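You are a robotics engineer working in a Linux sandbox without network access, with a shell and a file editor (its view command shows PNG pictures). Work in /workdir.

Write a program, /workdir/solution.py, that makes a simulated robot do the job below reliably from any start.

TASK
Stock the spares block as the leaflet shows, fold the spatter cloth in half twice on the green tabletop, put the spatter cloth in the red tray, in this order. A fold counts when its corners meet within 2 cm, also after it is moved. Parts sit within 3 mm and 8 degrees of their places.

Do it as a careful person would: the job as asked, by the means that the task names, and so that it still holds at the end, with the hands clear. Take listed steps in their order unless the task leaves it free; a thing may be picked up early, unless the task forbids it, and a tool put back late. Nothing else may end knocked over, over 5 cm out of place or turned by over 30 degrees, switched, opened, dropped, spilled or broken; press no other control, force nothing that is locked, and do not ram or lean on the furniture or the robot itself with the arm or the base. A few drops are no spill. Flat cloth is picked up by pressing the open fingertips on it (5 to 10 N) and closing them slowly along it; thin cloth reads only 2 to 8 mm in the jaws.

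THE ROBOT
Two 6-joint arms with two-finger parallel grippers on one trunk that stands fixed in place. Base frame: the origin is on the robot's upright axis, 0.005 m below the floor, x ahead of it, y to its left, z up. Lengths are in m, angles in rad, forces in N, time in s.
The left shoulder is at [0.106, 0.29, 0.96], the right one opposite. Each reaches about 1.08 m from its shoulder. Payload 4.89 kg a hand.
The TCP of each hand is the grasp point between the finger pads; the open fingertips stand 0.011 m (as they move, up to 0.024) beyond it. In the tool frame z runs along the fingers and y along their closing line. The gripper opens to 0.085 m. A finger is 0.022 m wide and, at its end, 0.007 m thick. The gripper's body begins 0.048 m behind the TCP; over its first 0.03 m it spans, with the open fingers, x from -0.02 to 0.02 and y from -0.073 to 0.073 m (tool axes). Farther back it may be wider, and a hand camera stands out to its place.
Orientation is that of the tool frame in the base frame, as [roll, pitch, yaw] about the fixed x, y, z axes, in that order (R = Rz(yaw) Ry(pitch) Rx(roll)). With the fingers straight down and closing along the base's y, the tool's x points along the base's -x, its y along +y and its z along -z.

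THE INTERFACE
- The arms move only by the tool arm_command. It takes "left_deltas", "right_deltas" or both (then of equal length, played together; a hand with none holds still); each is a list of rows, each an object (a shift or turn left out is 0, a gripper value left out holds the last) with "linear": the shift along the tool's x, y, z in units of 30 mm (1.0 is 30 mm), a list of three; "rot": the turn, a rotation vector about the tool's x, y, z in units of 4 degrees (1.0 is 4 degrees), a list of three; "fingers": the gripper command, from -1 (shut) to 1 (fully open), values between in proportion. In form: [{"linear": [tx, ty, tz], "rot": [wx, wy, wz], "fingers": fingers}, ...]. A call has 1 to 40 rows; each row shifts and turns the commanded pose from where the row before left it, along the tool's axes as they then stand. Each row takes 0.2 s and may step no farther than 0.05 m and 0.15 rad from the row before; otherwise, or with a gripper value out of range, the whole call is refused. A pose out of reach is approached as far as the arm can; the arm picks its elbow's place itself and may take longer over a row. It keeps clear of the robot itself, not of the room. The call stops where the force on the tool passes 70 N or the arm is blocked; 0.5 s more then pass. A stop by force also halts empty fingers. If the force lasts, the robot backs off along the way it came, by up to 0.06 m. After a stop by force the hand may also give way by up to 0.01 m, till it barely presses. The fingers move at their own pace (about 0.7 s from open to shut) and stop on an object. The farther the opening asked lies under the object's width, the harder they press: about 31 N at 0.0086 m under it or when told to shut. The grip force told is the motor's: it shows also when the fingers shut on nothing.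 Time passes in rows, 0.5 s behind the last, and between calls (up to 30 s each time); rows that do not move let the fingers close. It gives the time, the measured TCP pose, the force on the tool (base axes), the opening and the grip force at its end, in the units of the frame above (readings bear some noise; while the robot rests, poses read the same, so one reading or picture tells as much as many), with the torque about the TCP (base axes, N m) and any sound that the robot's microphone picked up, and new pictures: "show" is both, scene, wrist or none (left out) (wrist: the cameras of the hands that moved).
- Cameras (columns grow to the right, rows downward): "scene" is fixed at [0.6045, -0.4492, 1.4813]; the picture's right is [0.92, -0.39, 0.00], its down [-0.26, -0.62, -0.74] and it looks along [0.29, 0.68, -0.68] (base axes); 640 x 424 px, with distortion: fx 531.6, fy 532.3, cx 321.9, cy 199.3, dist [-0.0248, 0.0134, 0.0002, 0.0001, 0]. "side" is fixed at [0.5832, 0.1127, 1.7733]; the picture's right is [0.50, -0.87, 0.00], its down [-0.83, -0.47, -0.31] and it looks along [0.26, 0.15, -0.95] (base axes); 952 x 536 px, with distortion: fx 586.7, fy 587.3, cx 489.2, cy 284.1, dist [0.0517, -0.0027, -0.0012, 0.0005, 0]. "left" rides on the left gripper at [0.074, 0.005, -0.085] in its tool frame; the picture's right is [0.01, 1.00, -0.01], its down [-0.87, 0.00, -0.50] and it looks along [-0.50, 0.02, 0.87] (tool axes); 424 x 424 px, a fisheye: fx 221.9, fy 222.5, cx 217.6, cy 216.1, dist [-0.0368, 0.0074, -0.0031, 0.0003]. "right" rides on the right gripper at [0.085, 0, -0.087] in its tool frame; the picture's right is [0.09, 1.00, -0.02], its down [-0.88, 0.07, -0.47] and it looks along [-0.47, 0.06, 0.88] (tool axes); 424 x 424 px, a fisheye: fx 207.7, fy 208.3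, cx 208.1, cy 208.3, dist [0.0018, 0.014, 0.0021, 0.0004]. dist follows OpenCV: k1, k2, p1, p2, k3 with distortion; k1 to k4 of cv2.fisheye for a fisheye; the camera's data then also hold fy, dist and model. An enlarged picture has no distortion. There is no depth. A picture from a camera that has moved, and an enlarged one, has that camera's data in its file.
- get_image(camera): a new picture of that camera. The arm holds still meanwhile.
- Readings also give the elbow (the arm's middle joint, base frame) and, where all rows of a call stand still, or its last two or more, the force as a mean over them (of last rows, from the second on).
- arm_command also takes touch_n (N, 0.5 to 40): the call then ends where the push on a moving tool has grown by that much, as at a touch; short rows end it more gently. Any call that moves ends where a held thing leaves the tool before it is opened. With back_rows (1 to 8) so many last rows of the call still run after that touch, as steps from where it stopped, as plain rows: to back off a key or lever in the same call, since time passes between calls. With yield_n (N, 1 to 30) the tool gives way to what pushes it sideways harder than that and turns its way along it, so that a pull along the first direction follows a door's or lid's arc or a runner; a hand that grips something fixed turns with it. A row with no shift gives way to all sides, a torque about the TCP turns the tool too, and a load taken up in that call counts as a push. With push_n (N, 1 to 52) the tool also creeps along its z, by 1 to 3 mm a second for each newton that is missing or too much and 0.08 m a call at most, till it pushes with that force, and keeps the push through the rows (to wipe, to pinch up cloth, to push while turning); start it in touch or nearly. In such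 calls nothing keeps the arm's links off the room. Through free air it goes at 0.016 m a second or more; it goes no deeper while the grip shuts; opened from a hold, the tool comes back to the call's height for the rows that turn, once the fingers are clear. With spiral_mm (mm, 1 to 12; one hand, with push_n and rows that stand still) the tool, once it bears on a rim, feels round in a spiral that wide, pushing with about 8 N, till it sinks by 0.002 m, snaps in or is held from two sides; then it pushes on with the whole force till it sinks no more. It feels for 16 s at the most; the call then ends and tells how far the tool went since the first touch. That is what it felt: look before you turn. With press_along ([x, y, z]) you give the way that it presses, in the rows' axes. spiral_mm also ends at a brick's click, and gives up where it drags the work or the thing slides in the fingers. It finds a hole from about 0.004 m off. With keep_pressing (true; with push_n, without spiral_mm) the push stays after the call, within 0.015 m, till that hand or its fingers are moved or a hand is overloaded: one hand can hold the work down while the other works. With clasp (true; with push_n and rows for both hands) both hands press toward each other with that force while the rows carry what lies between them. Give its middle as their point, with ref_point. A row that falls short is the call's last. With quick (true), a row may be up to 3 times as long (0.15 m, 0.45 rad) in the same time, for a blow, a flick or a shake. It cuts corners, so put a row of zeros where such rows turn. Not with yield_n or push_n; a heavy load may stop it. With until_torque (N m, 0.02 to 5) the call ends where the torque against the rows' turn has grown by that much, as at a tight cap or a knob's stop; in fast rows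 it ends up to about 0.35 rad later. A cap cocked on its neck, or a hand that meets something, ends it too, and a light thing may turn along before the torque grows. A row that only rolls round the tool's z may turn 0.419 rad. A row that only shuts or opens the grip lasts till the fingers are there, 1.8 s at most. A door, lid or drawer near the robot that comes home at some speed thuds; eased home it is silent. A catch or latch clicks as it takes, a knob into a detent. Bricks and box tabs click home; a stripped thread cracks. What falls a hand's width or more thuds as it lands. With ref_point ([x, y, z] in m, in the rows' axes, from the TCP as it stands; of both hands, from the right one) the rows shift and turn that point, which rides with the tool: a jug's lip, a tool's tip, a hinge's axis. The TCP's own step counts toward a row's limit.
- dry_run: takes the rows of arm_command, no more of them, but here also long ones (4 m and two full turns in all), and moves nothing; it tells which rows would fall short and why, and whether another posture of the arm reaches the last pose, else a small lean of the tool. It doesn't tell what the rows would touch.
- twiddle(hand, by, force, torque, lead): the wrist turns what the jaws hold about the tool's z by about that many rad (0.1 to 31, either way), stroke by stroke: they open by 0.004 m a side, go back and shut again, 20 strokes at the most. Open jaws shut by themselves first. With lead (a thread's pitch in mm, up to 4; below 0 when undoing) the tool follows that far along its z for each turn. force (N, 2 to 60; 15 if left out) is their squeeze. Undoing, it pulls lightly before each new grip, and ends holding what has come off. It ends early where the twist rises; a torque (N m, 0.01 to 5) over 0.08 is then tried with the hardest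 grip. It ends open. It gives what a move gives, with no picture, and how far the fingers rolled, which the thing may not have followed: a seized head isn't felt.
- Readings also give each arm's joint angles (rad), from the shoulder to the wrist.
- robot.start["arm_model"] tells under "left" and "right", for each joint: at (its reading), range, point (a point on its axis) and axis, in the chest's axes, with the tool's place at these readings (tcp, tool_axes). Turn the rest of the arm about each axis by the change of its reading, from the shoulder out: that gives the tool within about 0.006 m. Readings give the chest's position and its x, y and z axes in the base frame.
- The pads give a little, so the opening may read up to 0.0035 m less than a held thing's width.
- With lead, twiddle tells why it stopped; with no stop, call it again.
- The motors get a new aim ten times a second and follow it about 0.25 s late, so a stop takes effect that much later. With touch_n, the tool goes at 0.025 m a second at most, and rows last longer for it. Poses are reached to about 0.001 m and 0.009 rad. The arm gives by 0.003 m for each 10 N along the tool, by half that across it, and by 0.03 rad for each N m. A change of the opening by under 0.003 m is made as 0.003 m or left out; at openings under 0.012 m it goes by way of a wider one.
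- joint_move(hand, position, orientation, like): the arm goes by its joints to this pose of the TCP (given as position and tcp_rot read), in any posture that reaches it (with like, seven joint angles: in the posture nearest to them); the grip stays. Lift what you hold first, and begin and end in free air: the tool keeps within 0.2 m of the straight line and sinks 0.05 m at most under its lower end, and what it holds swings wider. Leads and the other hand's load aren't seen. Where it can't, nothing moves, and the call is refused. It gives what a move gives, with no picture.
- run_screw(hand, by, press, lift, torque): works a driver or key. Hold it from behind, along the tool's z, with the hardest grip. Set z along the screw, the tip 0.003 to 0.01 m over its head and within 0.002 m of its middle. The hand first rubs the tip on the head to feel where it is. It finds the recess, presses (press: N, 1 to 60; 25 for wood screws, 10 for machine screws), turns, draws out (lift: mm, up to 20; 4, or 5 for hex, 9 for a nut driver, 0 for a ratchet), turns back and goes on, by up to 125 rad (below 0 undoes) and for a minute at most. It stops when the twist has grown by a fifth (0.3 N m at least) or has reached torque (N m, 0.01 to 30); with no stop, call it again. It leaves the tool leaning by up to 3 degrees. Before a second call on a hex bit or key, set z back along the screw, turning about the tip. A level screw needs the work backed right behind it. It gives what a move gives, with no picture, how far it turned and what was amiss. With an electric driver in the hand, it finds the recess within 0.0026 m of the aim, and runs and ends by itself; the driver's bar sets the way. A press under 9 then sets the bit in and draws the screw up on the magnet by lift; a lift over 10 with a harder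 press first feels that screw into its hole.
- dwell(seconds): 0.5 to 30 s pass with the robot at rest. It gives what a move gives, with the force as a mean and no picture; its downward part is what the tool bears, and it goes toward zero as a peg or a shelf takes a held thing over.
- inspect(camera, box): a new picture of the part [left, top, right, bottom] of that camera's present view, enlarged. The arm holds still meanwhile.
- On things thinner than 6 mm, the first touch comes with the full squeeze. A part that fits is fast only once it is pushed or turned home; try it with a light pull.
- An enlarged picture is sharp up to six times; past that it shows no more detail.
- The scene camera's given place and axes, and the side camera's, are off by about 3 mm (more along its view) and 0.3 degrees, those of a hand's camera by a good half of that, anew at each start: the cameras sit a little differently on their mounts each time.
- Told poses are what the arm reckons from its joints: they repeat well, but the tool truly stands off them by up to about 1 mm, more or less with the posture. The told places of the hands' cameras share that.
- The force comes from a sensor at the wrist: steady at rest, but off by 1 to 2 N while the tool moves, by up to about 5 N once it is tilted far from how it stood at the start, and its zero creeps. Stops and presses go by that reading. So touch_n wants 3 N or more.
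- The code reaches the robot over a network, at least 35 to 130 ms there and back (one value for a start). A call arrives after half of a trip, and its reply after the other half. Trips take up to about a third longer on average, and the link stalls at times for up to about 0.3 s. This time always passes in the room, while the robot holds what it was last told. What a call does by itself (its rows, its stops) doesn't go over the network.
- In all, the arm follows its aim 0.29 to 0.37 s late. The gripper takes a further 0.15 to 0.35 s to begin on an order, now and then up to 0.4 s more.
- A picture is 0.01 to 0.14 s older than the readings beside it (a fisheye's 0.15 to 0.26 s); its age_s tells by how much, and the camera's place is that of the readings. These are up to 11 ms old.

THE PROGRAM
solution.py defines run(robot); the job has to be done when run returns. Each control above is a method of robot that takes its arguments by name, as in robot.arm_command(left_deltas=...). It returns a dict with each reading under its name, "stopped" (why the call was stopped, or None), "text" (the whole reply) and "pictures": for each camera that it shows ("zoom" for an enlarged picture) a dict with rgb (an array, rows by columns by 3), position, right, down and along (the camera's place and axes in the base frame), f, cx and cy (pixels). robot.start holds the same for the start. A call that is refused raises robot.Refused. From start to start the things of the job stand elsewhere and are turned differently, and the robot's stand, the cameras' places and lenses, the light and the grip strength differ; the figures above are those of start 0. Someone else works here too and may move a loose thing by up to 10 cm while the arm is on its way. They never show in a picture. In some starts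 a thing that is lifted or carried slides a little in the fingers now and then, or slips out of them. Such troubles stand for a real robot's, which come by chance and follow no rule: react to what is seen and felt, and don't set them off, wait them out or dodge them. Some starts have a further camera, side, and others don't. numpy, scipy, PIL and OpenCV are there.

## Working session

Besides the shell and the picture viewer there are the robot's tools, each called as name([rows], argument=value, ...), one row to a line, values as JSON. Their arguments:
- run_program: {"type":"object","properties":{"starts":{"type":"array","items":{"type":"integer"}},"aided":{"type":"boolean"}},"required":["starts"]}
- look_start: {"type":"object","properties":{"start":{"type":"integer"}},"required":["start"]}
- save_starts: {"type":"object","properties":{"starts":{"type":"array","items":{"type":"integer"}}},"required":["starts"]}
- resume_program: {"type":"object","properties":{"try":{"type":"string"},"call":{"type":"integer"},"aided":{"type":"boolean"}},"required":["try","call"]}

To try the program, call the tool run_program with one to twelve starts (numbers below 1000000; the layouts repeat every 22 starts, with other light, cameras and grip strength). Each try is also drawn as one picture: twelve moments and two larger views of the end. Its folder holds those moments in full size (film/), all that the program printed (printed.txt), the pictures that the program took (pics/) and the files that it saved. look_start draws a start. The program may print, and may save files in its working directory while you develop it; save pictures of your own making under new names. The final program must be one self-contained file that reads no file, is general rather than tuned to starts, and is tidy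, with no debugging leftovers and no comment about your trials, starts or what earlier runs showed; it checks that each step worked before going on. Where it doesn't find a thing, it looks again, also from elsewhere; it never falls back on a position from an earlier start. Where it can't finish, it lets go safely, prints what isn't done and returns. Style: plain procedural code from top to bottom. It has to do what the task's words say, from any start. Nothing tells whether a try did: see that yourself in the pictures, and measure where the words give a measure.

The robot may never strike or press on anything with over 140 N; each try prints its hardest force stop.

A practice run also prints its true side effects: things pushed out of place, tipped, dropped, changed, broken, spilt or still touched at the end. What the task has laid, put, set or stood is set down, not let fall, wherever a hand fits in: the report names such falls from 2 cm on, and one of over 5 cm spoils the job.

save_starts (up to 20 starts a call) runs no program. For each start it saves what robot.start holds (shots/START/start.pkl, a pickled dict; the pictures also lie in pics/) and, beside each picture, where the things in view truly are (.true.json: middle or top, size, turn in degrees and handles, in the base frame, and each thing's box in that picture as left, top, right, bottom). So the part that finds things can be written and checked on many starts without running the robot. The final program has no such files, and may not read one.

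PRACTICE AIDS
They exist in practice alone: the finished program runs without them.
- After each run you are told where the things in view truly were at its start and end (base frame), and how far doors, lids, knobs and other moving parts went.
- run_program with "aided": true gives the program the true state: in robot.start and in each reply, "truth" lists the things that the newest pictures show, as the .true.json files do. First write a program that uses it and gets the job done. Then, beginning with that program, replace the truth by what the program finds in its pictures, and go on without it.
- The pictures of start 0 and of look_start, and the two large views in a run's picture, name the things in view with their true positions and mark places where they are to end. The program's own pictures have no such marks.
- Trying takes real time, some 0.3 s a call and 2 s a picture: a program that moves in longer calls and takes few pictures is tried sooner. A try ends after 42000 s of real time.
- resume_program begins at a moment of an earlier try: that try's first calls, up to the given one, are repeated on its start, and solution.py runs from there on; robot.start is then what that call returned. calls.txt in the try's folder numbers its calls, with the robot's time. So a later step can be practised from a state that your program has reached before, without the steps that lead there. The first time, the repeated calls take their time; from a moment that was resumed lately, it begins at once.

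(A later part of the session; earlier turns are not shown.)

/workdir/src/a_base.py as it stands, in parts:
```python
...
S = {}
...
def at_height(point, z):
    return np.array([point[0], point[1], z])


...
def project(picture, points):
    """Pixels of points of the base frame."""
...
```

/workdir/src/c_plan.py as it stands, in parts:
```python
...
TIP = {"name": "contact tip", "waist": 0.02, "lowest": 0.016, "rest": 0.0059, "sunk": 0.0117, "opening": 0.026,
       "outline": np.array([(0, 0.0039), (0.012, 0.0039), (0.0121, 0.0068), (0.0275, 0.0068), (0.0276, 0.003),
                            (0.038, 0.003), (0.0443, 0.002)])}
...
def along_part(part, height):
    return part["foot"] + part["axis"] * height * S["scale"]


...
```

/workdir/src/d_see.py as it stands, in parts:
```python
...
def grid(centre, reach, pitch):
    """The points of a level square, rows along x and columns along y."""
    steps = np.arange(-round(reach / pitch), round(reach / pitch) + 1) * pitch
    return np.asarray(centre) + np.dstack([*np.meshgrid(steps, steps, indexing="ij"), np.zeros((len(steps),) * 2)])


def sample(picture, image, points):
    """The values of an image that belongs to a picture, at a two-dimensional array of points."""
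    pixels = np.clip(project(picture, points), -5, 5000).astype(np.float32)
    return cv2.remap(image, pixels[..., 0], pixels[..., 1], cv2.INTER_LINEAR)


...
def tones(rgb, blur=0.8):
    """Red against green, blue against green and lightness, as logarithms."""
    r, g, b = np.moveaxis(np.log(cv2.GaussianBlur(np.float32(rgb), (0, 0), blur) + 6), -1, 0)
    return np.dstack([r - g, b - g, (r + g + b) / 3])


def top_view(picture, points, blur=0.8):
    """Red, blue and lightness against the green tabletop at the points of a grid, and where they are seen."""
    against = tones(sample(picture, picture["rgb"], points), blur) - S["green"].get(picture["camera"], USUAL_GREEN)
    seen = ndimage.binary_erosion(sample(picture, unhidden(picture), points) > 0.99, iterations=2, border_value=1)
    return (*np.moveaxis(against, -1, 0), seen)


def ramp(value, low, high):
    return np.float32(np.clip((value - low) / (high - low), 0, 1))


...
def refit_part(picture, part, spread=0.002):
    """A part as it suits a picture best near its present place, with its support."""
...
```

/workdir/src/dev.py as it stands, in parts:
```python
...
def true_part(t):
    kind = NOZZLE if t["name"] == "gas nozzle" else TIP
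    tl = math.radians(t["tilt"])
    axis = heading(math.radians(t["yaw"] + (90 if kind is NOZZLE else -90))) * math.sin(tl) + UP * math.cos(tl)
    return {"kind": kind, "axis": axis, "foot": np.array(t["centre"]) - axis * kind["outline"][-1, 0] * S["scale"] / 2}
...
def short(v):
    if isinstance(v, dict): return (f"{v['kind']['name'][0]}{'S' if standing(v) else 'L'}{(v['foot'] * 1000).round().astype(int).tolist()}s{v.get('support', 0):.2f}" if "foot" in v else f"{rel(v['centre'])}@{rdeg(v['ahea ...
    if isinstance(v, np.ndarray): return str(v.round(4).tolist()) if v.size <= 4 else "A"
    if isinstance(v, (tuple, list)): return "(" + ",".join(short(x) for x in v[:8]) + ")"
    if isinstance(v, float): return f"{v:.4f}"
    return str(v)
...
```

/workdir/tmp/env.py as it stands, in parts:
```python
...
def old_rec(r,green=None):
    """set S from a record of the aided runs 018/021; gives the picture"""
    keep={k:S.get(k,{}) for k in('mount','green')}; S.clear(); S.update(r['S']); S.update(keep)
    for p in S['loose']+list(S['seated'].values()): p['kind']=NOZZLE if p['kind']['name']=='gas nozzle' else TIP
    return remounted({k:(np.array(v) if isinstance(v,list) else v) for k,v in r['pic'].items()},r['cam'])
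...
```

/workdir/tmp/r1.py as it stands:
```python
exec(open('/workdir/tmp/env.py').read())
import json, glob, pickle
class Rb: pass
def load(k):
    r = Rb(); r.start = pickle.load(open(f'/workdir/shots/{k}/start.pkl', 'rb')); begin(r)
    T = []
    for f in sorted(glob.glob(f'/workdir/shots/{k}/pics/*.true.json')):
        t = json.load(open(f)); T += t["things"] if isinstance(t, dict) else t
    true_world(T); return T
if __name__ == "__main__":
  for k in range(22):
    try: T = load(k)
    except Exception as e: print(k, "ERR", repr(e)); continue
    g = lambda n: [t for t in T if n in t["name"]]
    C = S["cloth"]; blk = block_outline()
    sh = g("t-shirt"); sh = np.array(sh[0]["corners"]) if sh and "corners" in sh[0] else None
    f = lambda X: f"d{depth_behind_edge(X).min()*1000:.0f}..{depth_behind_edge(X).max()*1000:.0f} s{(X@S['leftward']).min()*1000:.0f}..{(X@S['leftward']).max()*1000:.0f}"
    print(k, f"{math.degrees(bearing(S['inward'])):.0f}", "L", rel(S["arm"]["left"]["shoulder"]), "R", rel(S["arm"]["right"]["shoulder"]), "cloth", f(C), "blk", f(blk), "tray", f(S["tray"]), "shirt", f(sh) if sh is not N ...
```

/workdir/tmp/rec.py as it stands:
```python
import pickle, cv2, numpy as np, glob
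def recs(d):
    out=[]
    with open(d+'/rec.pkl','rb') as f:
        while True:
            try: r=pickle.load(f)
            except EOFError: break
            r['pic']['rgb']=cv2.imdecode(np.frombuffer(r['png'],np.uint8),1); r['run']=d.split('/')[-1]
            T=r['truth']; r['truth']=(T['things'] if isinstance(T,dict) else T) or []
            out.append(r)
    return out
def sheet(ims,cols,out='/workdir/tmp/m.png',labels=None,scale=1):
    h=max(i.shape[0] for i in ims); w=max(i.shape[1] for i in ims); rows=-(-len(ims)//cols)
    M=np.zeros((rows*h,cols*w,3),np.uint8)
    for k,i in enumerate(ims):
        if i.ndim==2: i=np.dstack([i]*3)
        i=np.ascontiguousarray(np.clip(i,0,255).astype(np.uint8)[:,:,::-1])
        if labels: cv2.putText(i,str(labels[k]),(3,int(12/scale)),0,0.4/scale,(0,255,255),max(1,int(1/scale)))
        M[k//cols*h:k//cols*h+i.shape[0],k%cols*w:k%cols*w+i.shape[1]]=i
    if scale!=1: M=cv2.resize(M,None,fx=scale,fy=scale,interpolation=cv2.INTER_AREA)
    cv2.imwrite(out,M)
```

```bash
cd /workdir; cat src/c_plan.py; cat tmp/env.py; cat tmp/q1.py
```

```text
# ---------------------------------------------------------------- planning a grip

# The parts from the foot up: the outline as (height, radius), the radius that they rest on when lying,
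# the height at which they are gripped from the side and the lowest that the fingers reach when gripped end on.
NOZZLE = {"name": "gas nozzle", "waist": 0.022, "lowest": 0.024, "rest": 0.0088, "sunk": 0.0, "opening": 0.032,
          "outline": np.array([(0, 0.0088), (0.038, 0.0088), (0.051, 0.0072)])}
TIP = {"name": "contact tip", "waist": 0.02, "lowest": 0.016, "rest": 0.0059, "sunk": 0.0117, "opening": 0.026,
       "outline": np.array([(0, 0.0039), (0.012, 0.0039), (0.0121, 0.0068), (0.0275, 0.0068), (0.0276, 0.003),
                            (0.038, 0.003), (0.0443, 0.002)])}
KINDS = (NOZZLE, TIP)
# The block's proportions. All of these are multiplied by the scale that is measured on the block.
BLOCK_LENGTH, BLOCK_WIDTH, BLOCK_HEIGHT, PEG_TOP, PITCH = 0.166, 0.073, 0.0231, 0.0461, 0.0414
PEG_RADIUS, HOLE_RADIUS, NOZZLE_MOUTH = 0.00365, 0.0042, 0.0058
TRAY_RIM, TRAY_FLOOR = 0.038, 0.004
LEAST_SUPPORT = 0.4


def fingertip(opening):
    """How far the fingertips stand beyond the TCP."""
    return float(np.interp(opening, [0.015, 0.03, 0.045, 0.06, 0.085], [0.0241, 0.0235, 0.0217, 0.019, 0.011]))


def tip_pose(point, R, opening):
    """The pose with the middle between the fingertips over a point and their lowest edge at its height."""
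    return point - fingertip(opening) * R[:, 2] + (0.011 * abs(R[2, 0]) + (opening / 2 + 0.007) * abs(R[2, 1])) * UP, R


def lean(direction, angle):
    """The direction of fingers that point down and, by the angle, the given way."""
    return unit(at_height(direction, 0)) * math.sin(angle) - UP * math.cos(angle)


def hand_boxes(opening):
    """One half of the hand as boxes in the tool frame, from the fingertip to the camera: low and high corners."""
    gap, end = opening / 2, fingertip(opening)
    boxes = np.array([(-0.011, 0.011, gap, gap + 0.009, end - 0.012, end),
                      (-0.011, 0.011, gap, gap + 0.012, end - 0.025, end - 0.012),
                      (-0.011, 0.011, gap, gap + 0.016, end - 0.037, end - 0.025),
                      (-0.014, 0.014, gap, gap + 0.024, end - 0.044, end - 0.037),
                      (-0.0195, 0.0195, gap, gap + 0.036, end - 0.056, end - 0.044),
                      (-0.0195, 0.0195, 0.008, 0.062, -0.048, end - 0.056),
                      (-0.02, 0.02, -0.07, 0.07, -0.075, -0.048),
                      (-0.042, 0.042, -0.05, 0.05, -0.2, -0.075),
                      (-0.062, 0.0, -0.04, 0.04, -0.135, -0.085),
                      (0.04, 0.11, -0.03, 0.03, -0.12, -0.07)])
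    return boxes[:, 0::2], boxes[:, 1::2]


def hand_points(opening):
    """Points on the hand behind its pads, in the tool frame."""
    low, high = (corner[3:] for corner in hand_boxes(opening))
    return np.array([(x, y, z) for a, b in zip(low, high) for x in (a[0], b[0]) for y in (-b[1], b[1])
                     for z in np.linspace(a[2], b[2], 3)])


def along_part(part, height):
    return part["foot"] + part["axis"] * height * S["scale"]


def standing(part):
    return part["axis"][2] > 0.7


def on_table(depth, side, height=0.0):
    """The point so far behind the table's front edge, at a place along it."""
    return S["inward"] * (S["front"] + depth) + S["leftward"] * side + UP * (S["top"] + height)


def depth_behind_edge(points):
    return points @ S["inward"] - S["front"]


def on_block(u, v, height):
    """Points given along the block, across it toward the pegs, and above the table."""
    x, y, yaw = S["block"]
    offsets = np.multiply.outer(u, heading(yaw)) + np.multiply.outer(v, heading(yaw + math.pi / 2)) + height * UP
    return np.array([x, y, S["top"]]) + S["scale"] * offsets


def seats(kind, height=BLOCK_HEIGHT):
    """The four places of a kind of part."""
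    return on_block((np.arange(4) - 1.5) * PITCH, np.full(4, PITCH / 2 if kind is NOZZLE else -PITCH / 2), height)


def seated_part(kind, index):
    return {"kind": kind, "foot": seats(kind, BLOCK_HEIGHT - kind["sunk"])[index], "axis": UP}


def obstacles(near, without=None):
    """Balls (x, y, z, radius) that fill the known things round a point."""
    balls = []
    for part in S["loose"] + list(S["seated"].values()):
        if part is not without:
            heights, radii = part["kind"]["outline"].T
            balls += [(*along_part(part, h), np.interp(h, heights, radii) * S["scale"])
                      for h in np.linspace(0.004, heights[-1] - 0.004, 7)]
    u, v = np.meshgrid(np.linspace(-0.5, 0.5, 24) * BLOCK_LENGTH, np.linspace(-0.5, 0.5, 11) * BLOCK_WIDTH)
    balls += [(*p, 0.0) for p in on_block(u.ravel(), v.ravel(), BLOCK_HEIGHT)]
    balls += [(*p, PEG_RADIUS) for drop in (0.003, 0.011, 0.019) for p in seats(NOZZLE, PEG_TOP - drop)]
    corners = S["tray"]
    for a, b in zip(corners, np.roll(corners, 1, 0)):
        balls += [(*at_height(p, S["top"] + TRAY_RIM), 0.003) for p in np.linspace(a, b, 28)]
    balls = np.array(balls)
    return balls[np.linalg.norm(balls[:, :2] - near[:2], axis=1) < 0.16]


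def clearance(pose, opening, balls):
    """The least distance of the hand from the balls."""
    q = (balls[:, :3] - pose[0]) @ pose[1]
    q[:, 1] = np.abs(q[:, 1])
    low, high = hand_boxes(opening)
    beyond = np.maximum(low - q[:, None], q[:, None] - high)
    distance = np.linalg.norm(np.maximum(beyond, 0), axis=2) + np.minimum(beyond.max(2), 0)
    return (distance.min(1) - balls[:, 3]).min(initial=0.05)


def room_cost(hand, pose, opening):
    """Infinite where the hand or the wrist would meet the table or what adjoins it; grows beyond the table's ends."""
    p, R = pose
    body = np.vstack([p + hand_points(opening) @ R.T, posture(hand, p, R)[2]])
    radius = np.append(np.zeros(len(body) - 3), [0.065] * 3)
    height, sideways = body[:, 2] - radius - S["top"], body @ S["leftward"]
    outside = np.maximum(sideways - S["ends"][1], S["ends"][0] - sideways) + radius
    over_table = body @ S["inward"] + radius > S["front"] - 0.011
    if np.any((over_table & (height < 0.003)) | ((outside > -0.03) & (height < 0.02))):
        return math.inf
    return 20 * np.max(outside - 0.05, where=height < 0.29, initial=0.0)


def pose_cost(hand, pose, opening, balls):
    """How awkward a pose is: near to things, leaning, wound up, or out over the table's ends."""
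    p, R = pose
    if not (reaches(hand, p, R) and reaches(hand, p + 0.09 * UP, R, 0.004)):
        return math.inf
    gap = clearance(pose, opening, balls)
    return (3 * math.exp(-gap / 0.002) + 0.5 * math.exp(-gap / 0.008) + 1.5 * (1 + R[2, 2])
            + 0.06 * abs(posture(hand, p, R)[1]) + room_cost(hand, pose, opening))


def lengthwise(part, closing):
    return abs(part["axis"] @ closing) > 0.7


def end_on(part, R):
    return standing(part) or R[:, 2] @ part["axis"] < -0.8


def opening_for(part, closing):
    kind = part["kind"]
    return kind["outline"][-1, 0] * S["scale"] + 0.012 if lengthwise(part, closing) else kind["opening"]


def grip_pose(part, closing, tilt):
    """The pose that has a part between the ends of the pads, leaning about the closing line."""
    R = tool_frame(turn(closing, tilt) @ -UP, closing)
    kind, axis = part["kind"], part["axis"]
    length, level = kind["outline"][-1, 0], part["foot"][2] - kind["rest"] * S["scale"]
    end = fingertip(length if lengthwise(part, closing) else 0)
    corners = np.array([R @ [x, 0, end] for x in (-0.011, 0.011)])
    p = along_part(part, length / 2 if lengthwise(part, closing) else kind["waist"]) - (end - 0.007) * R[:, 2]
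    if end_on(part, R):
        p += axis * ((along_part(part, kind["lowest"]) - p) @ axis - (corners @ axis).min())
    else:
        p += 0.007 * R[2, 0] * R[:, 0]
    return (p if standing(part) else at_height(p, level + 0.002 - corners[:, 2].min())), R


def in_hand(part, pose):
    """A part's foot and axis in the tool frame."""
    return (part["foot"] - pose[0]) @ pose[1], part["axis"] @ pose[1]


def standing_pose(held, foot, closing):
    """The pose that stands a held part upright with its foot at a point."""
    R = tool_frame(UP, closing) @ tool_frame(held[1], np.array([0.0, 1.0, 0.0])).T
    return foot - R @ held[0], R


def laying_pose(part, pose, laid):
    """The pose that lays a part, gripped where it lay, in another place."""
    swing = tool_frame(UP, laid["axis"]) @ tool_frame(UP, part["axis"]).T
    return laid["foot"] + swing @ (pose[0] - part["foot"]), swing @ pose[1]


def level_directions(count, first=0.0):
    return [heading(first + angle) for angle in np.arange(count) * 2 * math.pi / count]


def cheapest(options):
    return min((option for option in options if option[0] < math.inf), key=lambda option: option[0], default=None)


def grips(hand, part, tilts):
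    """The possible grips (cost, closing line, tilt) of a part, best first."""
    balls = obstacles(part["foot"], part)
    lines = level_directions(24) if standing(part) else level_directions(4, bearing(part["axis"]))
    options = [(pose_cost(hand, grip_pose(part, closing, tilt), opening_for(part, closing), balls)
                + 1.5 * lengthwise(part, closing), closing, tilt)
               for closing in lines for tilt in sorted({*tilts, *(-t for t in tilts)})]
    return sorted((option for option in options if option[0] < math.inf), key=lambda option: option[0])


def best_seating(hand, kind, held, seat):
    """The cost and the closing line of the best way to stand a held part on its seat, or None."""
    balls = obstacles(seat)
    balls = balls[(np.linalg.norm(balls[:, :2] - seat[:2], axis=1) > 0.005) & (balls[:, 2] > seat[2] + 0.001)]
    return cheapest((pose_cost(hand, standing_pose(held, seat, closing), kind["opening"] - 0.005, balls), closing)
                    for closing in level_directions(24))


def seating_grip(hand, part, seat):
    """The best grip (cost, closing line, tilt) from which a part can be stood on its seat, or None."""
    options, seatings = [], {}
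    for cost, closing, tilt in grips(hand, part, (0, 0.2, 0.4, 0.6, 0.75) if standing(part) else (1.2, 1.33, 1.45)):
        pose = grip_pose(part, closing, tilt)
        held = in_hand(part, pose)
        if standing(part) or (end_on(part, pose[1]) and pose[1][:, 2] @ S["inward"] > 0.6):
            if tilt not in seatings:
                seatings[tilt] = best_seating(hand, part["kind"], held, seat)
            if seatings[tilt]:
                options.append((cost + seatings[tilt][0] + (4 if standing(part) else 12) * (1 + held[1][2]), closing, tilt))
    return cheapest(options)


def lying_part(kind, waist, axis, level, shift=0.0):
    centre = at_height(waist, level + kind["rest"] * S["scale"])
    return {"kind": kind, "foot": centre + axis * (shift - kind["waist"]) * S["scale"], "axis": axis}


def free_places(part, seat):
    """Free spots by the table's front edge as (cost, point), best first."""
    places, level = [], seat @ S["leftward"]
    for side in np.arange(max(level - 0.3, S["ends"][0] + 0.05), min(level + 0.3, S["ends"][1] - 0.05), 0.025):
        for depth in (0.06, 0.03):
            point = on_table(depth, side)
            balls = obstacles(point, part)
            room = min(0.05, (np.linalg.norm(balls[:, :2] - point[:2], axis=1) - balls[:, 3]).min(initial=1),
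                       -depth_in(S["cloth"], point))
            if room > 0.022:
                places.append((2.6 - 40 * room - 10 * depth + abs(side - level), point))
    return sorted(places, key=lambda place: place[0])


def staging(hand, part, seat):
    """How to lay a part by the table's edge, top outward, so that it can be gripped end on; failing that, nearer.

    Gives (cost, closing line, tilt, the part as laid) or None.
    """
    firsts = grips(hand, part, (0, 0.25, 0.5, 0.7))[:6]
    everything, options, nearer = S["loose"], [], []
    S["loose"] = [other for other in everything if other is not part]
    for place_cost, point in free_places(part, seat):
        if options and place_cost > cheapest(options)[0] - 1.9:
            break
        balls = obstacles(point)
        for axis in [turn(UP, swing) @ -S["inward"] for swing in (0, 0.3, -0.3)] + [part["axis"]]:
            laid = lying_part(part["kind"], point, axis, S["top"])
            way = cheapest((place_cost + cost + pose_cost(hand, laying_pose(part, grip_pose(part, closing, tilt), laid),
                                                          opening_for(part, closing), balls), closing, tilt, laid)
                           for cost, closing, tilt in firsts)
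            if way and axis is part["axis"]:
                nearer.append((way[0] + 10 * np.linalg.norm((point - S["arm"][hand]["shoulder"])[:2]), *way[1:]))
            elif way and (second := seating_grip(hand, laid, seat)):
                options.append((way[0] + second[0], *way[1:]))
    S["loose"] = everything
    return cheapest(options) or cheapest(nearer)


def next_part(hand, kind):
    """Of the loose parts that are easy to grip, the one nearest to the pegs, where room will get scarce."""
    def urgency(part):
        cost = min([grip[0] for grip in grips(hand, part, (0, 0.3, 0.6))], default=1e6)
        return max(cost, 2.5) + np.linalg.norm(seats(NOZZLE) - part["foot"], axis=1).min()
    return min((part for part in S["loose"] if part["kind"] is kind), key=urgency, default=None)


def route_to(hand, pose, height=0.095):
    """Waypoints up, across and down to a pose, with all of the hand at least so high on the way across."""
    start = S["aim"][hand]
    if np.linalg.norm((pose[0] - start[0])[:2]) < 0.008 and angle_between(start[1], pose[1]) < 0.3:
        return [(at_height(pose[0], max(pose[0][2], start[0][2] - 0.01)), pose[1]), pose]
    body = np.vstack([hand_points(0.03), [0, 0, fingertip(0) + 0.02]])
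    level = S["top"] + height - min((body @ R[2]).min() for _, R in [start] + between(hand, start, pose, 12))
    return [(at_height(p, max(p[2], level)), R) for p, R in (start, pose)] + [pose]


def raised(pose, height):
    return pose[0] + height * UP, pose[1]
import sys,time,glob
from rec import *
exec(compile(''.join(open('/workdir/src/'+f).read() for f in ('a_base.py','c_plan.py','d_see.py','e_survey.py','f_parts.py','g_cloth.py','dev.py')),'prog','exec'))
def old_rec(r,green=None):
    """set S from a record of the aided runs 018/021; gives the picture"""
    keep={k:S.get(k,{}) for k in('mount','green')}; S.clear(); S.update(r['S']); S.update(keep)
    for p in S['loose']+list(S['seated'].values()): p['kind']=NOZZLE if p['kind']['name']=='gas nozzle' else TIP
    return remounted({k:(np.array(v) if isinstance(v,list) else v) for k,v in r['pic'].items()},r['cam'])
def set_green(r):
    S['green']={}; S['mount']={}; p=old_rec(r); g=grid(on_block(0.,0.,0.),.15,.003); a,b,l,seen=top_view(p,g)
    m=seen&(g@S['inward']>S['front'])&(g@S['leftward']<S['ends'][1]); m&=a<np.percentile(a[m],50)
    S['green'][r['cam']]=np.median(np.dstack([a,b,l])[m],0)
def draw(im,p,part,col):
    for x,y in project(p,part_contour(part,p['position'])[0] if isinstance(part,dict) else part): 
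        if 0<=x<im.shape[1] and 0<=y<im.shape[0]: cv2.circle(im,(int(x+.5),int(y+.5)),1,col,-1)
__name__="x"; exec(open('r1.py').read())
for k in range(22):
    load(k)
    o=''
    for h in HANDS:
        s=S["arm"][h]["shoulder"]; o+=f" {h[0]}{[round(depth_behind_edge(s)*1000),round(s@S['leftward']*1000)]}"
    b=block_outline(); t=S["tray"]
    print(k,round(math.degrees(bearing(S["inward"]))),o,'blk d',round(depth_behind_edge(b).min()*1000),'s',round((b@S["leftward"]).min()*1000),'tray d',round(depth_behind_edge(t).min()*1000),'s',round((t@S["leftward"]).min()*1000), 'cloth s',round(S["cloth"].mean(0)@S["leftward"]*1000))
print(S["arm"]["left"])
import pickle
st=pickle.load(open('/workdir/shots/0/start.pkl','rb')); print(st["arm_model"]["left"]["range"])
```

```bash
cd /workdir; cat src/a_base.py; cat src/xf.py; cat tmp/r14.py
```

```text
import math

import cv2
import numpy as np
from scipy import ndimage
from scipy.optimize import least_squares
from scipy.spatial.transform import Rotation

UP = np.array([0.0, 0.0, 1.0])
HANDS = ("left", "right")
FULL_OPENING = 0.085
TRUNK_FRONT, TRUNK_TOP = 0.155, 0.8
USUAL_TABLE_HEIGHT = 0.75

# What the program knows at the moment: the robot, its last readings and what it has seen.
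S = {}


# ---------------------------------------------------------------- geometry

def unit(v):
    v = np.asarray(v, float)
    return v / max(np.linalg.norm(v), 1e-12)


def cross(a, b):
    return np.array([a[1] * b[2] - a[2] * b[1], a[2] * b[0] - a[0] * b[2], a[0] * b[1] - a[1] * b[0]])


def heading(angle):
    return np.array([math.cos(angle), math.sin(angle), 0.0])


def bearing(direction):
    return math.atan2(direction[1], direction[0])


def at_height(point, z):
    return np.array([point[0], point[1], z])


def turn(axis, angle):
    return Rotation.from_rotvec(unit(axis) * angle).as_matrix()


def tool_frame(along, closing):
    """Orientation with the fingers along one direction and closing along another."""
    z = unit(along)
    y = unit(closing - z * (closing @ z))
    return np.column_stack([cross(y, z), y, z])


# ---------------------------------------------------------------- the arms

def read_arm(start, hand):
    """Link lengths of an arm, from the model that the robot gives."""
    model = start["arm_model"][hand]
    point, axis = np.array(model["point"]), np.array(model["axis"])
    side = axis[1]
    flat = point - np.outer(point @ side, side)
    tcp = np.array(model["tcp"])
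    return {"shoulder": np.array(start["chest position"]) + point[0],
            "upper": np.linalg.norm(flat[3] - flat[1]),
            "fore": np.linalg.norm(flat[4] - flat[3]),
            "offset": (point[5] - point[0]) @ side,
            "wrist": abs((point[6] - point[5]) @ axis[5]),
            "tool": abs((tcp - point[5]) @ axis[6]),
            "bend": model["range"][4],
            "roll": model["range"][6][1]}


def wrist_axes(hand, p, z):
    """The wrist's middle, the normal of the arm's plane and the axis of the fifth joint."""
    arm = S["arm"][hand]
    middle = p - arm["tool"] * z
    d = middle - arm["shoulder"]
    azimuth = math.atan2(d[1], d[0]) - math.asin(arm["offset"] / max(math.hypot(d[0], d[1]), 0.15))
    side = heading(azimuth + math.pi / 2)
    return middle, side, unit(cross(z, side))


def posture(hand, p, R):
    """How much reach is to spare at a pose, the last joint's angle and the places of the wrist joints."""
    arm = S["arm"][hand]
    middle, side, fifth = wrist_axes(hand, p, R[:, 2])
    second = middle - arm["wrist"] * fifth
    first = second - arm["offset"] * side
    spare = arm["upper"] + arm["fore"] - np.linalg.norm(first - arm["shoulder"])
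    roll = math.atan2(fifth @ R[:, 1], -fifth @ R[:, 0])
    return spare, roll, (middle, second, first)


def rolled(hand, p, z, roll):
    """The orientation with the fingers along z and the last joint at the given angle."""
    fifth = wrist_axes(hand, p, z)[2]
    x = -fifth * math.cos(roll) - cross(z, fifth) * math.sin(roll)
    return np.column_stack([x, cross(z, x), z])


def reaches(hand, p, R, margin=0.012):
    """Whether the arm takes a pose inside its joints' ranges, clear of the trunk and of the wrist's singular posture."""
    arm = S["arm"][hand]
    spare, roll, (middle, second, first) = posture(hand, p, R)
    side = (second - first) / arm["offset"]
    if not margin < spare < 0.6 or abs(roll) > arm["roll"] - 0.08 or abs(side @ R[:, 2]) > 0.85:
        return False
    if min(math.hypot(max(x - TRUNK_FRONT, 0), max(z - TRUNK_TOP, 0)) for x, _, z in (middle, second, first)) < 0.073:
        return False
    span = np.linalg.norm(first - arm["shoulder"])
    bend = (math.acos((first - arm["shoulder"])[2] / span)
            + math.acos((arm["fore"] ** 2 + span ** 2 - arm["upper"] ** 2) / (2 * arm["fore"] * span))
            + math.atan2(R[:, 2] @ cross(side, UP), -R[2, 2]))
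    return arm["bend"][0] + 0.1 < bend < arm["bend"][1] - 0.1


def note(reply):
    """Keep the readings of a reply."""
    for hand in HANDS:
        if hand + "_position" in reply:
            S["pose"][hand] = (np.array(reply[hand + "_position"], float),
                               Rotation.from_euler("xyz", reply[hand + "_tcp_rot"]).as_matrix())
            S["width"][hand] = reply[hand + "_width"]
            S["grip"][hand] = reply[hand + "_gripper_force"]
    return reply


def between(hand, a, b, count):
    """Poses from a to b; the last joint turns the way that stays inside its range."""
    (p0, R0), (p1, R1) = a, b
    r0, r1 = posture(hand, p0, R0)[1], posture(hand, p1, R1)[1]
    poses = []
    for t in np.arange(1, count + 1) / count:
        p = p0 + t * (p1 - p0)
        poses.append((p, rolled(hand, p, unit((1 - t) * R0[:, 2] + t * R1[:, 2]), r0 + t * (r1 - r0))))
    return poses


def angle_between(R0, R1):
    return math.acos(np.clip((np.trace(R0.T @ R1) - 1) / 2, -1, 1))


def rows_needed(hand, a, b, step, swing):
    count = max(1, math.ceil(np.linalg.norm(b[0] - a[0]) / step),
                math.ceil(abs(posture(hand, *a)[1] - posture(hand, *b)[1])))
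    while count < 200:
        poses = [a] + between(hand, a, b, count)
        fastest = max(angle_between(u[1], v[1]) for u, v in zip(poses, poses[1:]))
        if fastest <= swing:
            break
        count = math.ceil(count * fastest / swing)
    return count


def rows_through(pose, poses, openings):
    rows = []
    for (p0, R0), (p1, R1) in zip([pose] + poses, poses):
        rows.append({"linear": (R0.T @ (p1 - p0) / 0.03).tolist(),
                     "rot": (Rotation.from_matrix(R0.T @ R1).as_rotvec() / math.radians(4)).tolist()})
    for row, opening in zip(rows, openings):
        row["fingers"] = float(np.clip(2 * opening / FULL_OPENING - 1, -1, 1))
    return rows


def send(paths, openings=(), **options):
    """One call through the poses of each hand. The robot's aim is tracked, or read where it has strayed."""
    deltas = {hand + "_deltas": rows_through(S["aim"][hand], poses, openings) for hand, poses in paths.items()}
    reply = note(S["robot"].arm_command(**deltas, **options))
    for hand, poses in paths.items():
        (p, R), (q, Q) = poses[-1], S["pose"][hand]
        if reply["stopped"] or np.linalg.norm(p - q) > 0.0015:
            p = q
        S["aim"][hand] = (p, Q if angle_between(R, Q) > 0.015 else R)
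    return reply


def move_together(routes, step=0.04, swing=0.13, opening=None, **options):
    """Lead each hand through its waypoints, in step with the other; gives the last reply."""
    legs = {hand: list(zip([S["aim"][hand]] + route, route)) for hand, route in routes.items()}
    paths = {hand: [] for hand in routes}
    for ends in zip(*legs.values()):
        count = max(rows_needed(hand, a, b, step, swing) for hand, (a, b) in zip(legs, ends))
        for hand, (a, b) in zip(legs, ends):
            paths[hand] += between(hand, a, b, count)
    for first in range(0, max(len(poses) for poses in paths.values()), 40):
        reply = send({hand: poses[first:first + 40] for hand, poses in paths.items()},
                     [] if opening is None else [opening], **options)
        if reply["stopped"]:
            break
    return reply


def move(hand, route, **options):
    return move_together({hand: route}, **options)


def arrived(hand, pose, within=0.004):
    p, R = S["pose"][hand]
    return np.linalg.norm(p - pose[0]) < within and angle_between(R, pose[1]) < 0.06


def go(hand, route, **options):
    """Move through free air; whether the hand got there."""
    return not move(hand, route, **options)["stopped"] and arrived(hand, route[-1], 0.008)


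def set_fingers(hand, opening):
    send({hand: [S["aim"][hand]]}, [opening])
    return S["width"][hand]


def begin(robot):
    S.clear()
    S.update(robot=robot, pose={}, width={}, grip={}, mount={}, green={}, loose=[], seated={}, scale=1.0,
             top=USUAL_TABLE_HEIGHT, block=None, cloth=None, taken=None,
             arm={hand: read_arm(robot.start, hand) for hand in HANDS})
    note(robot.start)
    S["aim"] = dict(S["pose"])
    S["cameras"] = {name: remounted(picture, name) for name, picture in robot.start["pictures"].items()}


# ---------------------------------------------------------------- the cameras

def camera_axes(picture):
    return np.column_stack([picture["right"], picture["down"], picture["along"]])


def project(picture, points):
    """Pixels of points of the base frame."""
    c = (np.asarray(points, float) - picture["position"]) @ camera_axes(picture)
    depth = np.maximum(c[..., 2], 1e-3)
    x, y = c[..., 0] / depth, c[..., 1] / depth
    k = picture.get("dist")
    if picture.get("model") == "fisheye":
        r = np.maximum(np.hypot(x, y), 1e-9)
        a = np.arctan(r)
        gain = a * (1 + k[0] * a ** 2 + k[1] * a ** 4 + k[2] * a ** 6 + k[3] * a ** 8) / r
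        x, y = x * gain, y * gain
    elif k is not None:
        rr = np.minimum(x * x + y * y, 2.0)
        gain = 1 + k[0] * rr + k[1] * rr ** 2 + k[4] * rr ** 3
        x, y = (x * gain + 2 * k[2] * x * y + k[3] * (rr + 2 * x * x),
                y * gain + k[2] * (rr + 2 * y * y) + 2 * k[3] * x * y)
    return np.stack([picture["f"] * x + picture["cx"], picture.get("fy", picture["f"]) * y + picture["cy"]], -1)


def remounted(picture, camera):
    """A picture with its camera's name, the pose of the hand that bears it, and the correction of its mount."""
    shift, twist = S["mount"].get(camera, (np.zeros(3), np.zeros(3)))
    axes = camera_axes(picture)
    right, down, along = (axes @ Rotation.from_rotvec(twist).as_matrix()).T
    return dict(picture, position=picture["position"] + axes @ shift, right=right, down=down, along=along,
                camera=camera, hands={hand: (S["pose"][hand], S["width"][hand]) for hand in HANDS})


def look(camera):
    return remounted(S["robot"].get_image(camera=camera)["pictures"][camera], camera)


def present_view(camera):
    """The data of a camera as it stands now."""
    if camera not in S["cameras"]:
        S["cameras"][camera] = look(camera)
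    picture = S["cameras"][camera]
    if camera not in HANDS:
        return picture
    (p0, R0), (p, R) = picture["hands"][camera][0], S["pose"][camera]
    return dict(picture, position=p + R @ R0.T @ (picture["position"] - p0),
                **{key: R @ R0.T @ picture[key] for key in ("right", "down", "along")})


def zoom(camera, point, radius):
    """An enlarged picture of what lies within the radius of a point."""
    view = present_view(camera)
    ray = unit(point - view["position"])
    a = unit(cross(ray, view["down"]))
    b = cross(ray, a)
    pixels = project(view, [point + radius * d for d in (a, -a, b, -b)])
    height, width = view["rgb"].shape[:2]
    low = np.clip(pixels.min(0), 0, [width - 20, height - 20])
    high = np.clip(pixels.max(0), low + 20, [width, height])
    box = [int(round(v)) for v in (*low, *high)]
    return remounted(S["robot"].inspect(camera=camera, box=box)["pictures"]["zoom"], camera)

trace("seat_part", "overlook", "sight_block", "look_at_part", "take", "set_down", "hover_over_seat", "insert", "go", "update_block", "staging", only_bad=True)
trace("survey", after=lambda: world()[:200])
_run = run
def run(robot): PEEK[0] = 1; _run(Spy(robot))
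# r14.py dirs: true corner offsets (depth, side) after each stage
exec(open('/workdir/tmp/env.py').read())
for d in sys.argv[1:]:
    o=[];last=None
    for r in recs(d):
        t=[t for t in r["truth"] if t["name"]=="spatter cloth"]
        if "see_cloth" not in r["tags"] or not t: continue
        S.update(r["S"]); C=np.array(t[0]["own_corners"])
        if last is not None and np.abs(C-last).max()<0.003: continue
        last=C; D=np.linalg.norm(C[:,None]-C,axis=2)*1000
        f=lambda v:"%d,%d"%(round(v@S["inward"]*1000),round(v@S["leftward"]*1000))
        if D[0,3]>150: continue
        if D.max()>150: o.append(f"F1 {f(C[0]-C[3])} {f(C[1]-C[2])}" if not o else f"{D[0,3]:.0f}/{D[1,2]:.0f}")
        else:
            top=[0,3] if r["cam"]=="right" else [1,2]; bot=[1,2] if r["cam"]=="right" else [0,3]
            o.append(("" if any("F2" in x for x in o) else f"F2 {f(C[top].mean(0)-C[bot].mean(0))} max ")+f"{D.max():.0f}")
    print(d.split('/')[-1],r["cam"][0],' | '.join(o),'open',t and t[0]["lies_open"],open(d+'/printed.txt').read().strip()[:150])
    for l in open(d+'/log.txt'):
        if any(k in l for k in('STOP','SOUND','LOST','-> None','-> False')) and ' go (' not in l and 'hover_over' not in l: print('     ',l.strip()[:110])
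```

```bash
cd /workdir/tmp; cat > q3.py <<'EOF'
# metal image + score at true tips, in the first gather of a run
exec(open('/workdir/tmp/env.py').read())
d=sys.argv[1]
R=recs(d); i=next(k for k,r in enumerate(R) if "gather_parts" in r["tags"]); G=[]
while "gather_parts" in R[i]["tags"]: G.append(R[i]); i+=1
truth={}
for r in R[i-len(G)-2:i]:
    for t in r["truth"]:
        if t["name"] in("contact tip",): truth[tuple(t["centre"])]=t
S["green"]=G[0]["S"]["green"]; S["mount"]=G[0]["S"]["mount"]; pics=[old_rec(r) for r in G]
T=[true_part(t) for t in truth.values()]
rows=[]
for t in T:
    c=along_part(t,.022)
    picture=min(pics,key=lambda p:np.linalg.norm(project(p,[c])[0]-np.array(p["rgb"].shape[:2][::-1])/2))
    kind=TIP; level=S["top"]
    points = grid(at_height(c, level + kind["rest"] * S["scale"]), .07, 0.001)
    red, blue, light, seen = top_view(picture, points)
    rgb = sample(picture, picture["rgb"], points)
    unlike = np.linalg.norm((tones(rgb) - tones(cv2.medianBlur(rgb, 61))) * [1, 1, 0.5], axis=2)
    metal = ramp(unlike, 0.12, 0.3) * np.maximum(ramp(red - blue, 0.2, 0.4), ramp(light, 0.4, 0.6)) * seen
    g=lambda a:np.dstack([np.uint8(np.clip(a,0,1)*255)]*3)
    rows.append(np.hstack([rgb,g(unlike*2),g((red-blue)*2),g(light*2),g(metal)])[30:-30])
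    print(short(t),'centre unlike %.2f r-b %.2f light %.2f'%(unlike[70,70],(red-blue)[70,70],light[70,70]), 'support',refit_part(picture,t)["support"], picture["rgb"].shape)
cv2.imwrite('m.png',cv2.resize(np.vstack(rows),None,fx=1.6,fy=1.6)[...,::-1])
EOF
python q3.py ../runs/053_start134
```

```text
cL[696, -169, 739]s0.00 centre unlike 0.50 r-b -0.02 light 0.45 support 0.5188644451091169 (424, 424, 3)
cL[673, -189, 739]s0.00 centre unlike 0.44 r-b 0.46 light 0.29 support 0.5757139954517163 (424, 424, 3)
cL[748, -208, 739]s0.00 centre unlike 0.72 r-b 0.96 light -0.58 support 0.4752345143843455 (424, 424, 3)
cL[737, -279, 739]s0.00 centre unlike 0.65 r-b -0.02 light 0.45 support 0.4543827356947974 (424, 424, 3)
```

View /workdir/tmp/m.png

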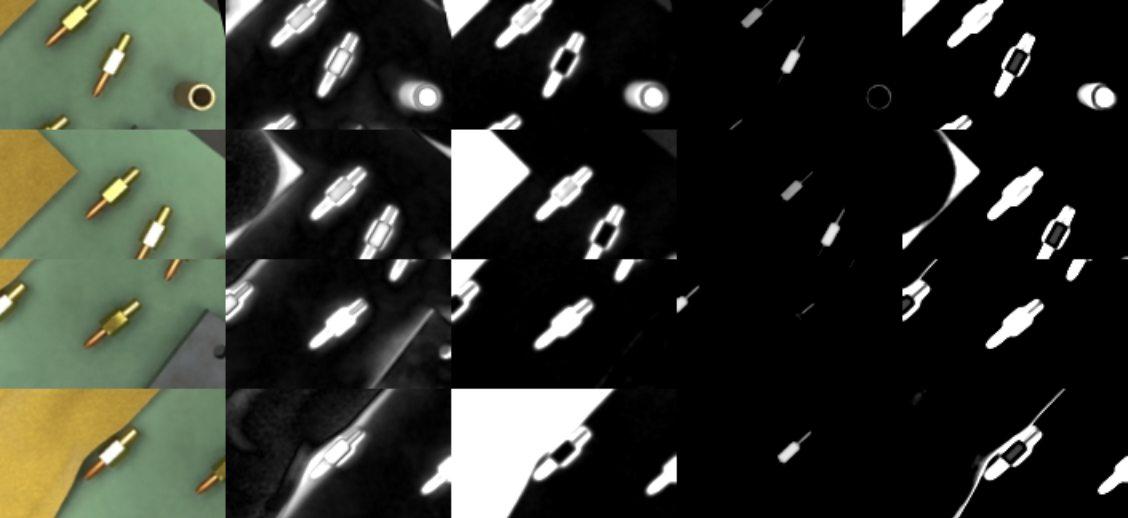

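```bash
cd /workdir; python - <<'EOF'
import re
s=open('src/d_see.py').read()
s=s.replace("""    metal = ramp(unlike, 0.12, 0.3) * np.maximum(ramp(red - blue, 0.2, 0.4), ramp(light, 0.4, 0.6)) * seen
""","""    glare = np.maximum(ramp(light, 0.4, 0.6), ramp(np.float32(rgb[..., 0]), 200, 235))
    metal = ramp(unlike, 0.12, 0.3) * np.maximum(ramp(red - blue, 0.2, 0.4), glare) * seen
""")
open('src/d_see.py','w').write(s)
EOF
cd tmp; time python q2.py ../runs/0{38,39,43,47,48,53}_*
```

```text
/038_start44 n2 min0.45 dz+5.8/-0.1 
/038_start49 n2 min0.56 dz+0.1/+0.2 
/038_start52 n2 min0.53 dz+5.0/+0.1 
/038_start59 n1 min0.49 dz+5.0/+0.5 
/039_start45 n6 min0.45 dz-0.1/+0.0 
/039_start47 n6 min0.42 dz-1.0/-0.7 
/039_start65 n2 min0.52 dz+2.5/-1.1 
/039_start74 n2 min0.52 dz+2.0/+1.6 
/043_start46 n2 min0.50 dz-0.6/-1.0 
/043_start54 n5 min0.49 dz-1.5/-0.3 
/043_start57 n2 min0.46 dz+3.0/+0.3 
/043_start63 n6 min0.45 dz+1.9/-0.3 
/043_start71 n2 min0.55 dz+1.8/+0.0 
/043_start81 n1 min0.49 dz-0.0/-0.1 
047_start101 n2 min0.47 dz+3.8/-0.2 
047_start103 n1 min0.47 dz+0.5/+0.3 
047_start109 n2 min0.53 dz+0.6/-0.4 
/047_start90 n3 min0.46 dz-1.3/-0.9 
/047_start93 n2 min0.53 dz+1.3/-0.3 
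/047_start97 n2 min0.52 dz+0.8/-0.1 
048_start108 n1 min0.53 dz+1.8/+0.0 
048_start112 n2 min0.48 dz-1.4/-0.6 
048_start115 n2 min0.50 dz+4.7/-0.4 
048_start125 n1 min0.46 dz+5.0/+0.4 
/048_start89 n2 min0.50 dz-0.1/+0.2 
/048_start94 n6 min0.50 dz+3.4/+0.4 MISSgS[870, 602, 743]s0.00
053_start130 n2 min0.48 dz+0.7/-0.5 
053_start133 n2 min0.50 dz+1.7/+0.1 
053_start134 n6 min0.45 dz+1.1/-0.3 
053_start135 n2 min0.46 dz+1.0/+0.5 
053_start137 n2 min0.53 dz+2.1/+0.1 
053_start139 n2 min0.50 dz+1.3/+1.1 
053_start141 n2 min0.49 dz-0.3/-0.2 
053_start146 n6 min0.45 dz-1.2/+7.0 
real	1m46.544s
user	3m19.080s
sys	0m4.727s
```

```bash
cd /workdir; ./mk dev2 xf; cat src/dev2.py; sed -n 1,200p src/dev.py | head -90
```

```text
def gaps():
    t = [t for t in last_truth() if t["name"] == "spatter cloth"]
    if not t or "own_corners" not in t[0]: return ""
    C = np.array(t[0]["own_corners"]); D = np.linalg.norm(C[:, None] - C, axis=2) * 1000
    return f" GAP {D[0, 3]:.0f} {D[1, 2]:.0f} max {D.max():.0f}"
def st(): return cloth_truth() + gaps() + f" w {S['width']['left'] * 1000:.1f} {S['width']['right'] * 1000:.1f} g {S['grip']['left']:.0f} {S['grip']['right']:.0f}"
_le = seen_corner
def seen_corner(h, e, f):
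    r = _le(h, e, f); P("  seen_corner", h, rel(r), cloth_truth()); return r
PEEK = [0]
def peek(hold):
    c = np.mean([S["pose"][h][0] for h in hold], 0)
    zoom("scene", c * [1, 1, 0.5] + [0, 0, S["top"] / 2] + 0.03 * S["inward"], 0.2); P("  peek", S["robot"].n, st())
_cc = carry_cloth
def carry_cloth(hold, edge, path, **k):
    was = holding_cloth(hold) and "opening" not in k
    r = _cc(hold, edge, path, **k)
    err = max(np.linalg.norm(S["pose"][h][0] - clamp_pose(h, hold, edge, *path[-1])[0]) for h in hold)
    if err > 0.003: P("  SHORT", S["robot"].n, round(err * 1000), short(path[-1]))
    if was and not r: P("  LOST")
    if was and (PEEK[0] or not r): peek(hold)
    return r
_co = clamp_overhang
def clamp_overhang(asides, middle):
    r = _co(asides, middle); P(S["robot"].n, "clamp", rel(middle), "->", r and (short(list(r[0].values())[0]), short(r[1])), st()); return r
trace("see_cloth", after=lambda: cloth_truth() + gaps())
trace("slide_cloth", "see_tray", "shape_as_expected", only_bad=True)
def start(robot):
    begin(Spy(robot))
    S["robot"].get_image(camera="scene"); true_world(last_truth()); S["loose"] = []
    S["seated"] = {(k["name"], i): seated_part(k, i) for k in KINDS for i in range(4)}
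    return nearest_hand(S["tray"].mean(0))

np.set_printoptions(precision=4, suppress=True, linewidth=200)
_log = []
def P(*a):
    if not _log: _log.append(open("log.txt", "w"))
    print(*a, file=_log[0], flush=True)
def things(r, name):
    T = r.get("truth", [])
    T = T["things"] if isinstance(T, dict) else T
    return [t for t in T if t["name"] == name]
def corners_true(cam="scene", radius=0.22, tag="", dz=0.04):
    c = S["cc"]
    view = present_view(cam)
    px = project(view, [c + [0, 0, dz] + radius * d for d in (view["right"], -view["right"], view["down"] * .7, -view["down"] * .7)])
    h, w = view["rgb"].shape[:2]
    lo = np.clip(px.min(0), 0, [w - 20, h - 20]); hi = np.clip(px.max(0), lo + 20, [w, h])
    r = S["robot"].inspect(camera=cam, box=[int(v) for v in (*lo, *hi)])
    t = things(r, "spatter cloth")[0]
    P(tag, str(t["own_corners"]).replace("0.", "."), t["top_z"], t["lies_open"], "| outline", str([c[:2] for c in t["corners"]]).replace("0.", ".")); S["outline"] = np.array(t["corners"])
    return np.array(t["own_corners"])
def true_part(t):
    kind = NOZZLE if t["name"] == "gas nozzle" else TIP
    tl = math.radians(t["tilt"])
    axis = heading(math.radians(t["yaw"] + (90 if kind is NOZZLE else -90))) * math.sin(tl) + UP * math.cos(tl)
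    return {"kind": kind, "axis": axis, "foot": np.array(t["centre"]) - axis * kind["outline"][-1, 0] * S["scale"] / 2}
def true_world(T):
    g = lambda n: [t for t in T if t["name"] == n]
    t = g("green tabletop")[0]
    n = heading(math.radians(t["yaw"] + 90)); e = cross(UP, n)
    S.update(top=t["top"][2], inward=n, leftward=e, front=n @ t["top"] - 0.35, ends=(e @ t["top"] - 0.862, e @ t["top"] + 0.862))
    b = g("spares block")[0]
    S.update(scale=b["size"][0] / 0.165, block=(*b["centre"][:2], math.radians(b["yaw"])), seated={})
    t = g("red tray")[0]; u = heading(math.radians(t["yaw"])) * t["size"][0] / 2; v = cross(UP, u)
    S["tray"] = np.array([t["top"] + u * i + v * j for i, j in ((-1, -1), (1, -1), (1, 1), (-1, 1))])
    S["cloth"] = np.array(g("spatter cloth")[0]["corners"])
    seen = {}
    for t in g("gas nozzle") + g("contact tip"): seen[tuple(t["centre"])] = true_part(t)
    S["loose"] = list(seen.values())

import pickle, sys
REC = []
class Spy:
    def __init__(self, robot): self.r = robot; self.start = robot.start; self.Refused = robot.Refused; self.n = 0
    def __getattr__(self, name):
        def call(**k):
            r = getattr(self.r, name)(**k); self.n += 1
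            S["last"] = r
            if "time_s" in r: S["t"] = r["time_s"]
            note(r)
            f = sys._getframe(1); tags = []
            while f and f.f_code.co_name != "run": tags.append(f.f_code.co_name); f = f.f_back
            if r.get("stopped") and "as much as was asked" not in r["stopped"] and "it sank" not in r["stopped"]: P("  STOP", self.n, tags[1:5], r["stopped"][:110])
            with open("texts.txt", "a") as tf: print("#", self.n, name, tags[:5], {a: (len(b) if "deltas" in a else b) for a, b in k.items()}, "\n" + r.get("text", ""), file=tf)
            if "sound" in r.get("text", ""): P("  SOUND", self.n, tags[:4], [l for l in r["text"].splitlines() if "sound" in l])
            for cam, p in r.get("pictures", {}).items():
                rec = dict(n=self.n, tags=tags, tag=S.get("tag"), cam=k.get("camera", cam), pic={a: b for a, b in p.items() if a != "rgb"}, png=cv2.imencode(".png", np.ascontiguousarray(p["rgb"]))[1].tobytes(), truth=r.get("truth"),
                           S={a: b for a, b in S.items() if a not in ("robot", "cameras", "last", "views")})
                with open("rec.pkl", "ab") as f: pickle.dump(rec, f)
            return r
        return call
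def last_truth():
    T = S["last"].get("truth", [])
    return T["things"] if isinstance(T, dict) else T

def short(v):
    if isinstance(v, dict): return (f"{v['kind']['name'][0]}{'S' if standing(v) else 'L'}{(v['foot'] * 1000).round().astype(int).tolist()}s{v.get('support', 0):.2f}" if "foot" in v else f"{rel(v['centre'])}@{rdeg(v['ahead'])} {v['length'] * 1000:.0f}x{v['width'] * 1000:.0f} f{v['fill']:.2f}" if "fill" in v else v.get("name", "{}")[:3])
    if isinstance(v, np.ndarray): return str(v.round(4).tolist()) if v.size <= 4 else "A"
    if isinstance(v, (tuple, list)): return "(" + ",".join(short(x) for x in v[:8]) + ")"
    if isinstance(v, float): return f"{v:.4f}"
    return str(v)
def trace(*names, only_bad=False, after=None):
    for name in names:
        def wrap(f, name=name):
            def g(*a, **k):
                r = f(*a, **k)
                if not only_bad or r is None or r is False or r is np.False_:
                    P(S["robot"].n, round(S.get("t", 0)), name, short(a)[:90], "->", short(r)[:60], after() if after else "")
                return r
            return g
        globals()[name] = wrap(globals()[name])
def world():
    T = last_truth(); o = f"top {S['top']:.4f} sc {S['scale']:.3f} blk {short(S['block'])} front {S['front']:.3f}@{math.degrees(bearing(S['inward'])):.1f} ends {short(S['ends'])} seated {len(S['seated'])} loose {short(S['loose'])}"
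    for t in T:
        if t["name"] == "green tabletop": o += f" TRUE top {t['top'][2]} front {heading(math.radians(t['yaw'] + 90)) @ t['top'] - 0.35:.3f}@{t['yaw'] + 90}"
    return o

def cloth_truth():
    t = [t for t in last_truth() if t["name"] == "spatter cloth"]
    if not t or "own_corners" not in t[0]: return ""
    C = np.array(t[0]["own_corners"]); C = np.c_[depth_behind_edge(C), C @ S["leftward"], C[:, 2] - S["top"]]
```

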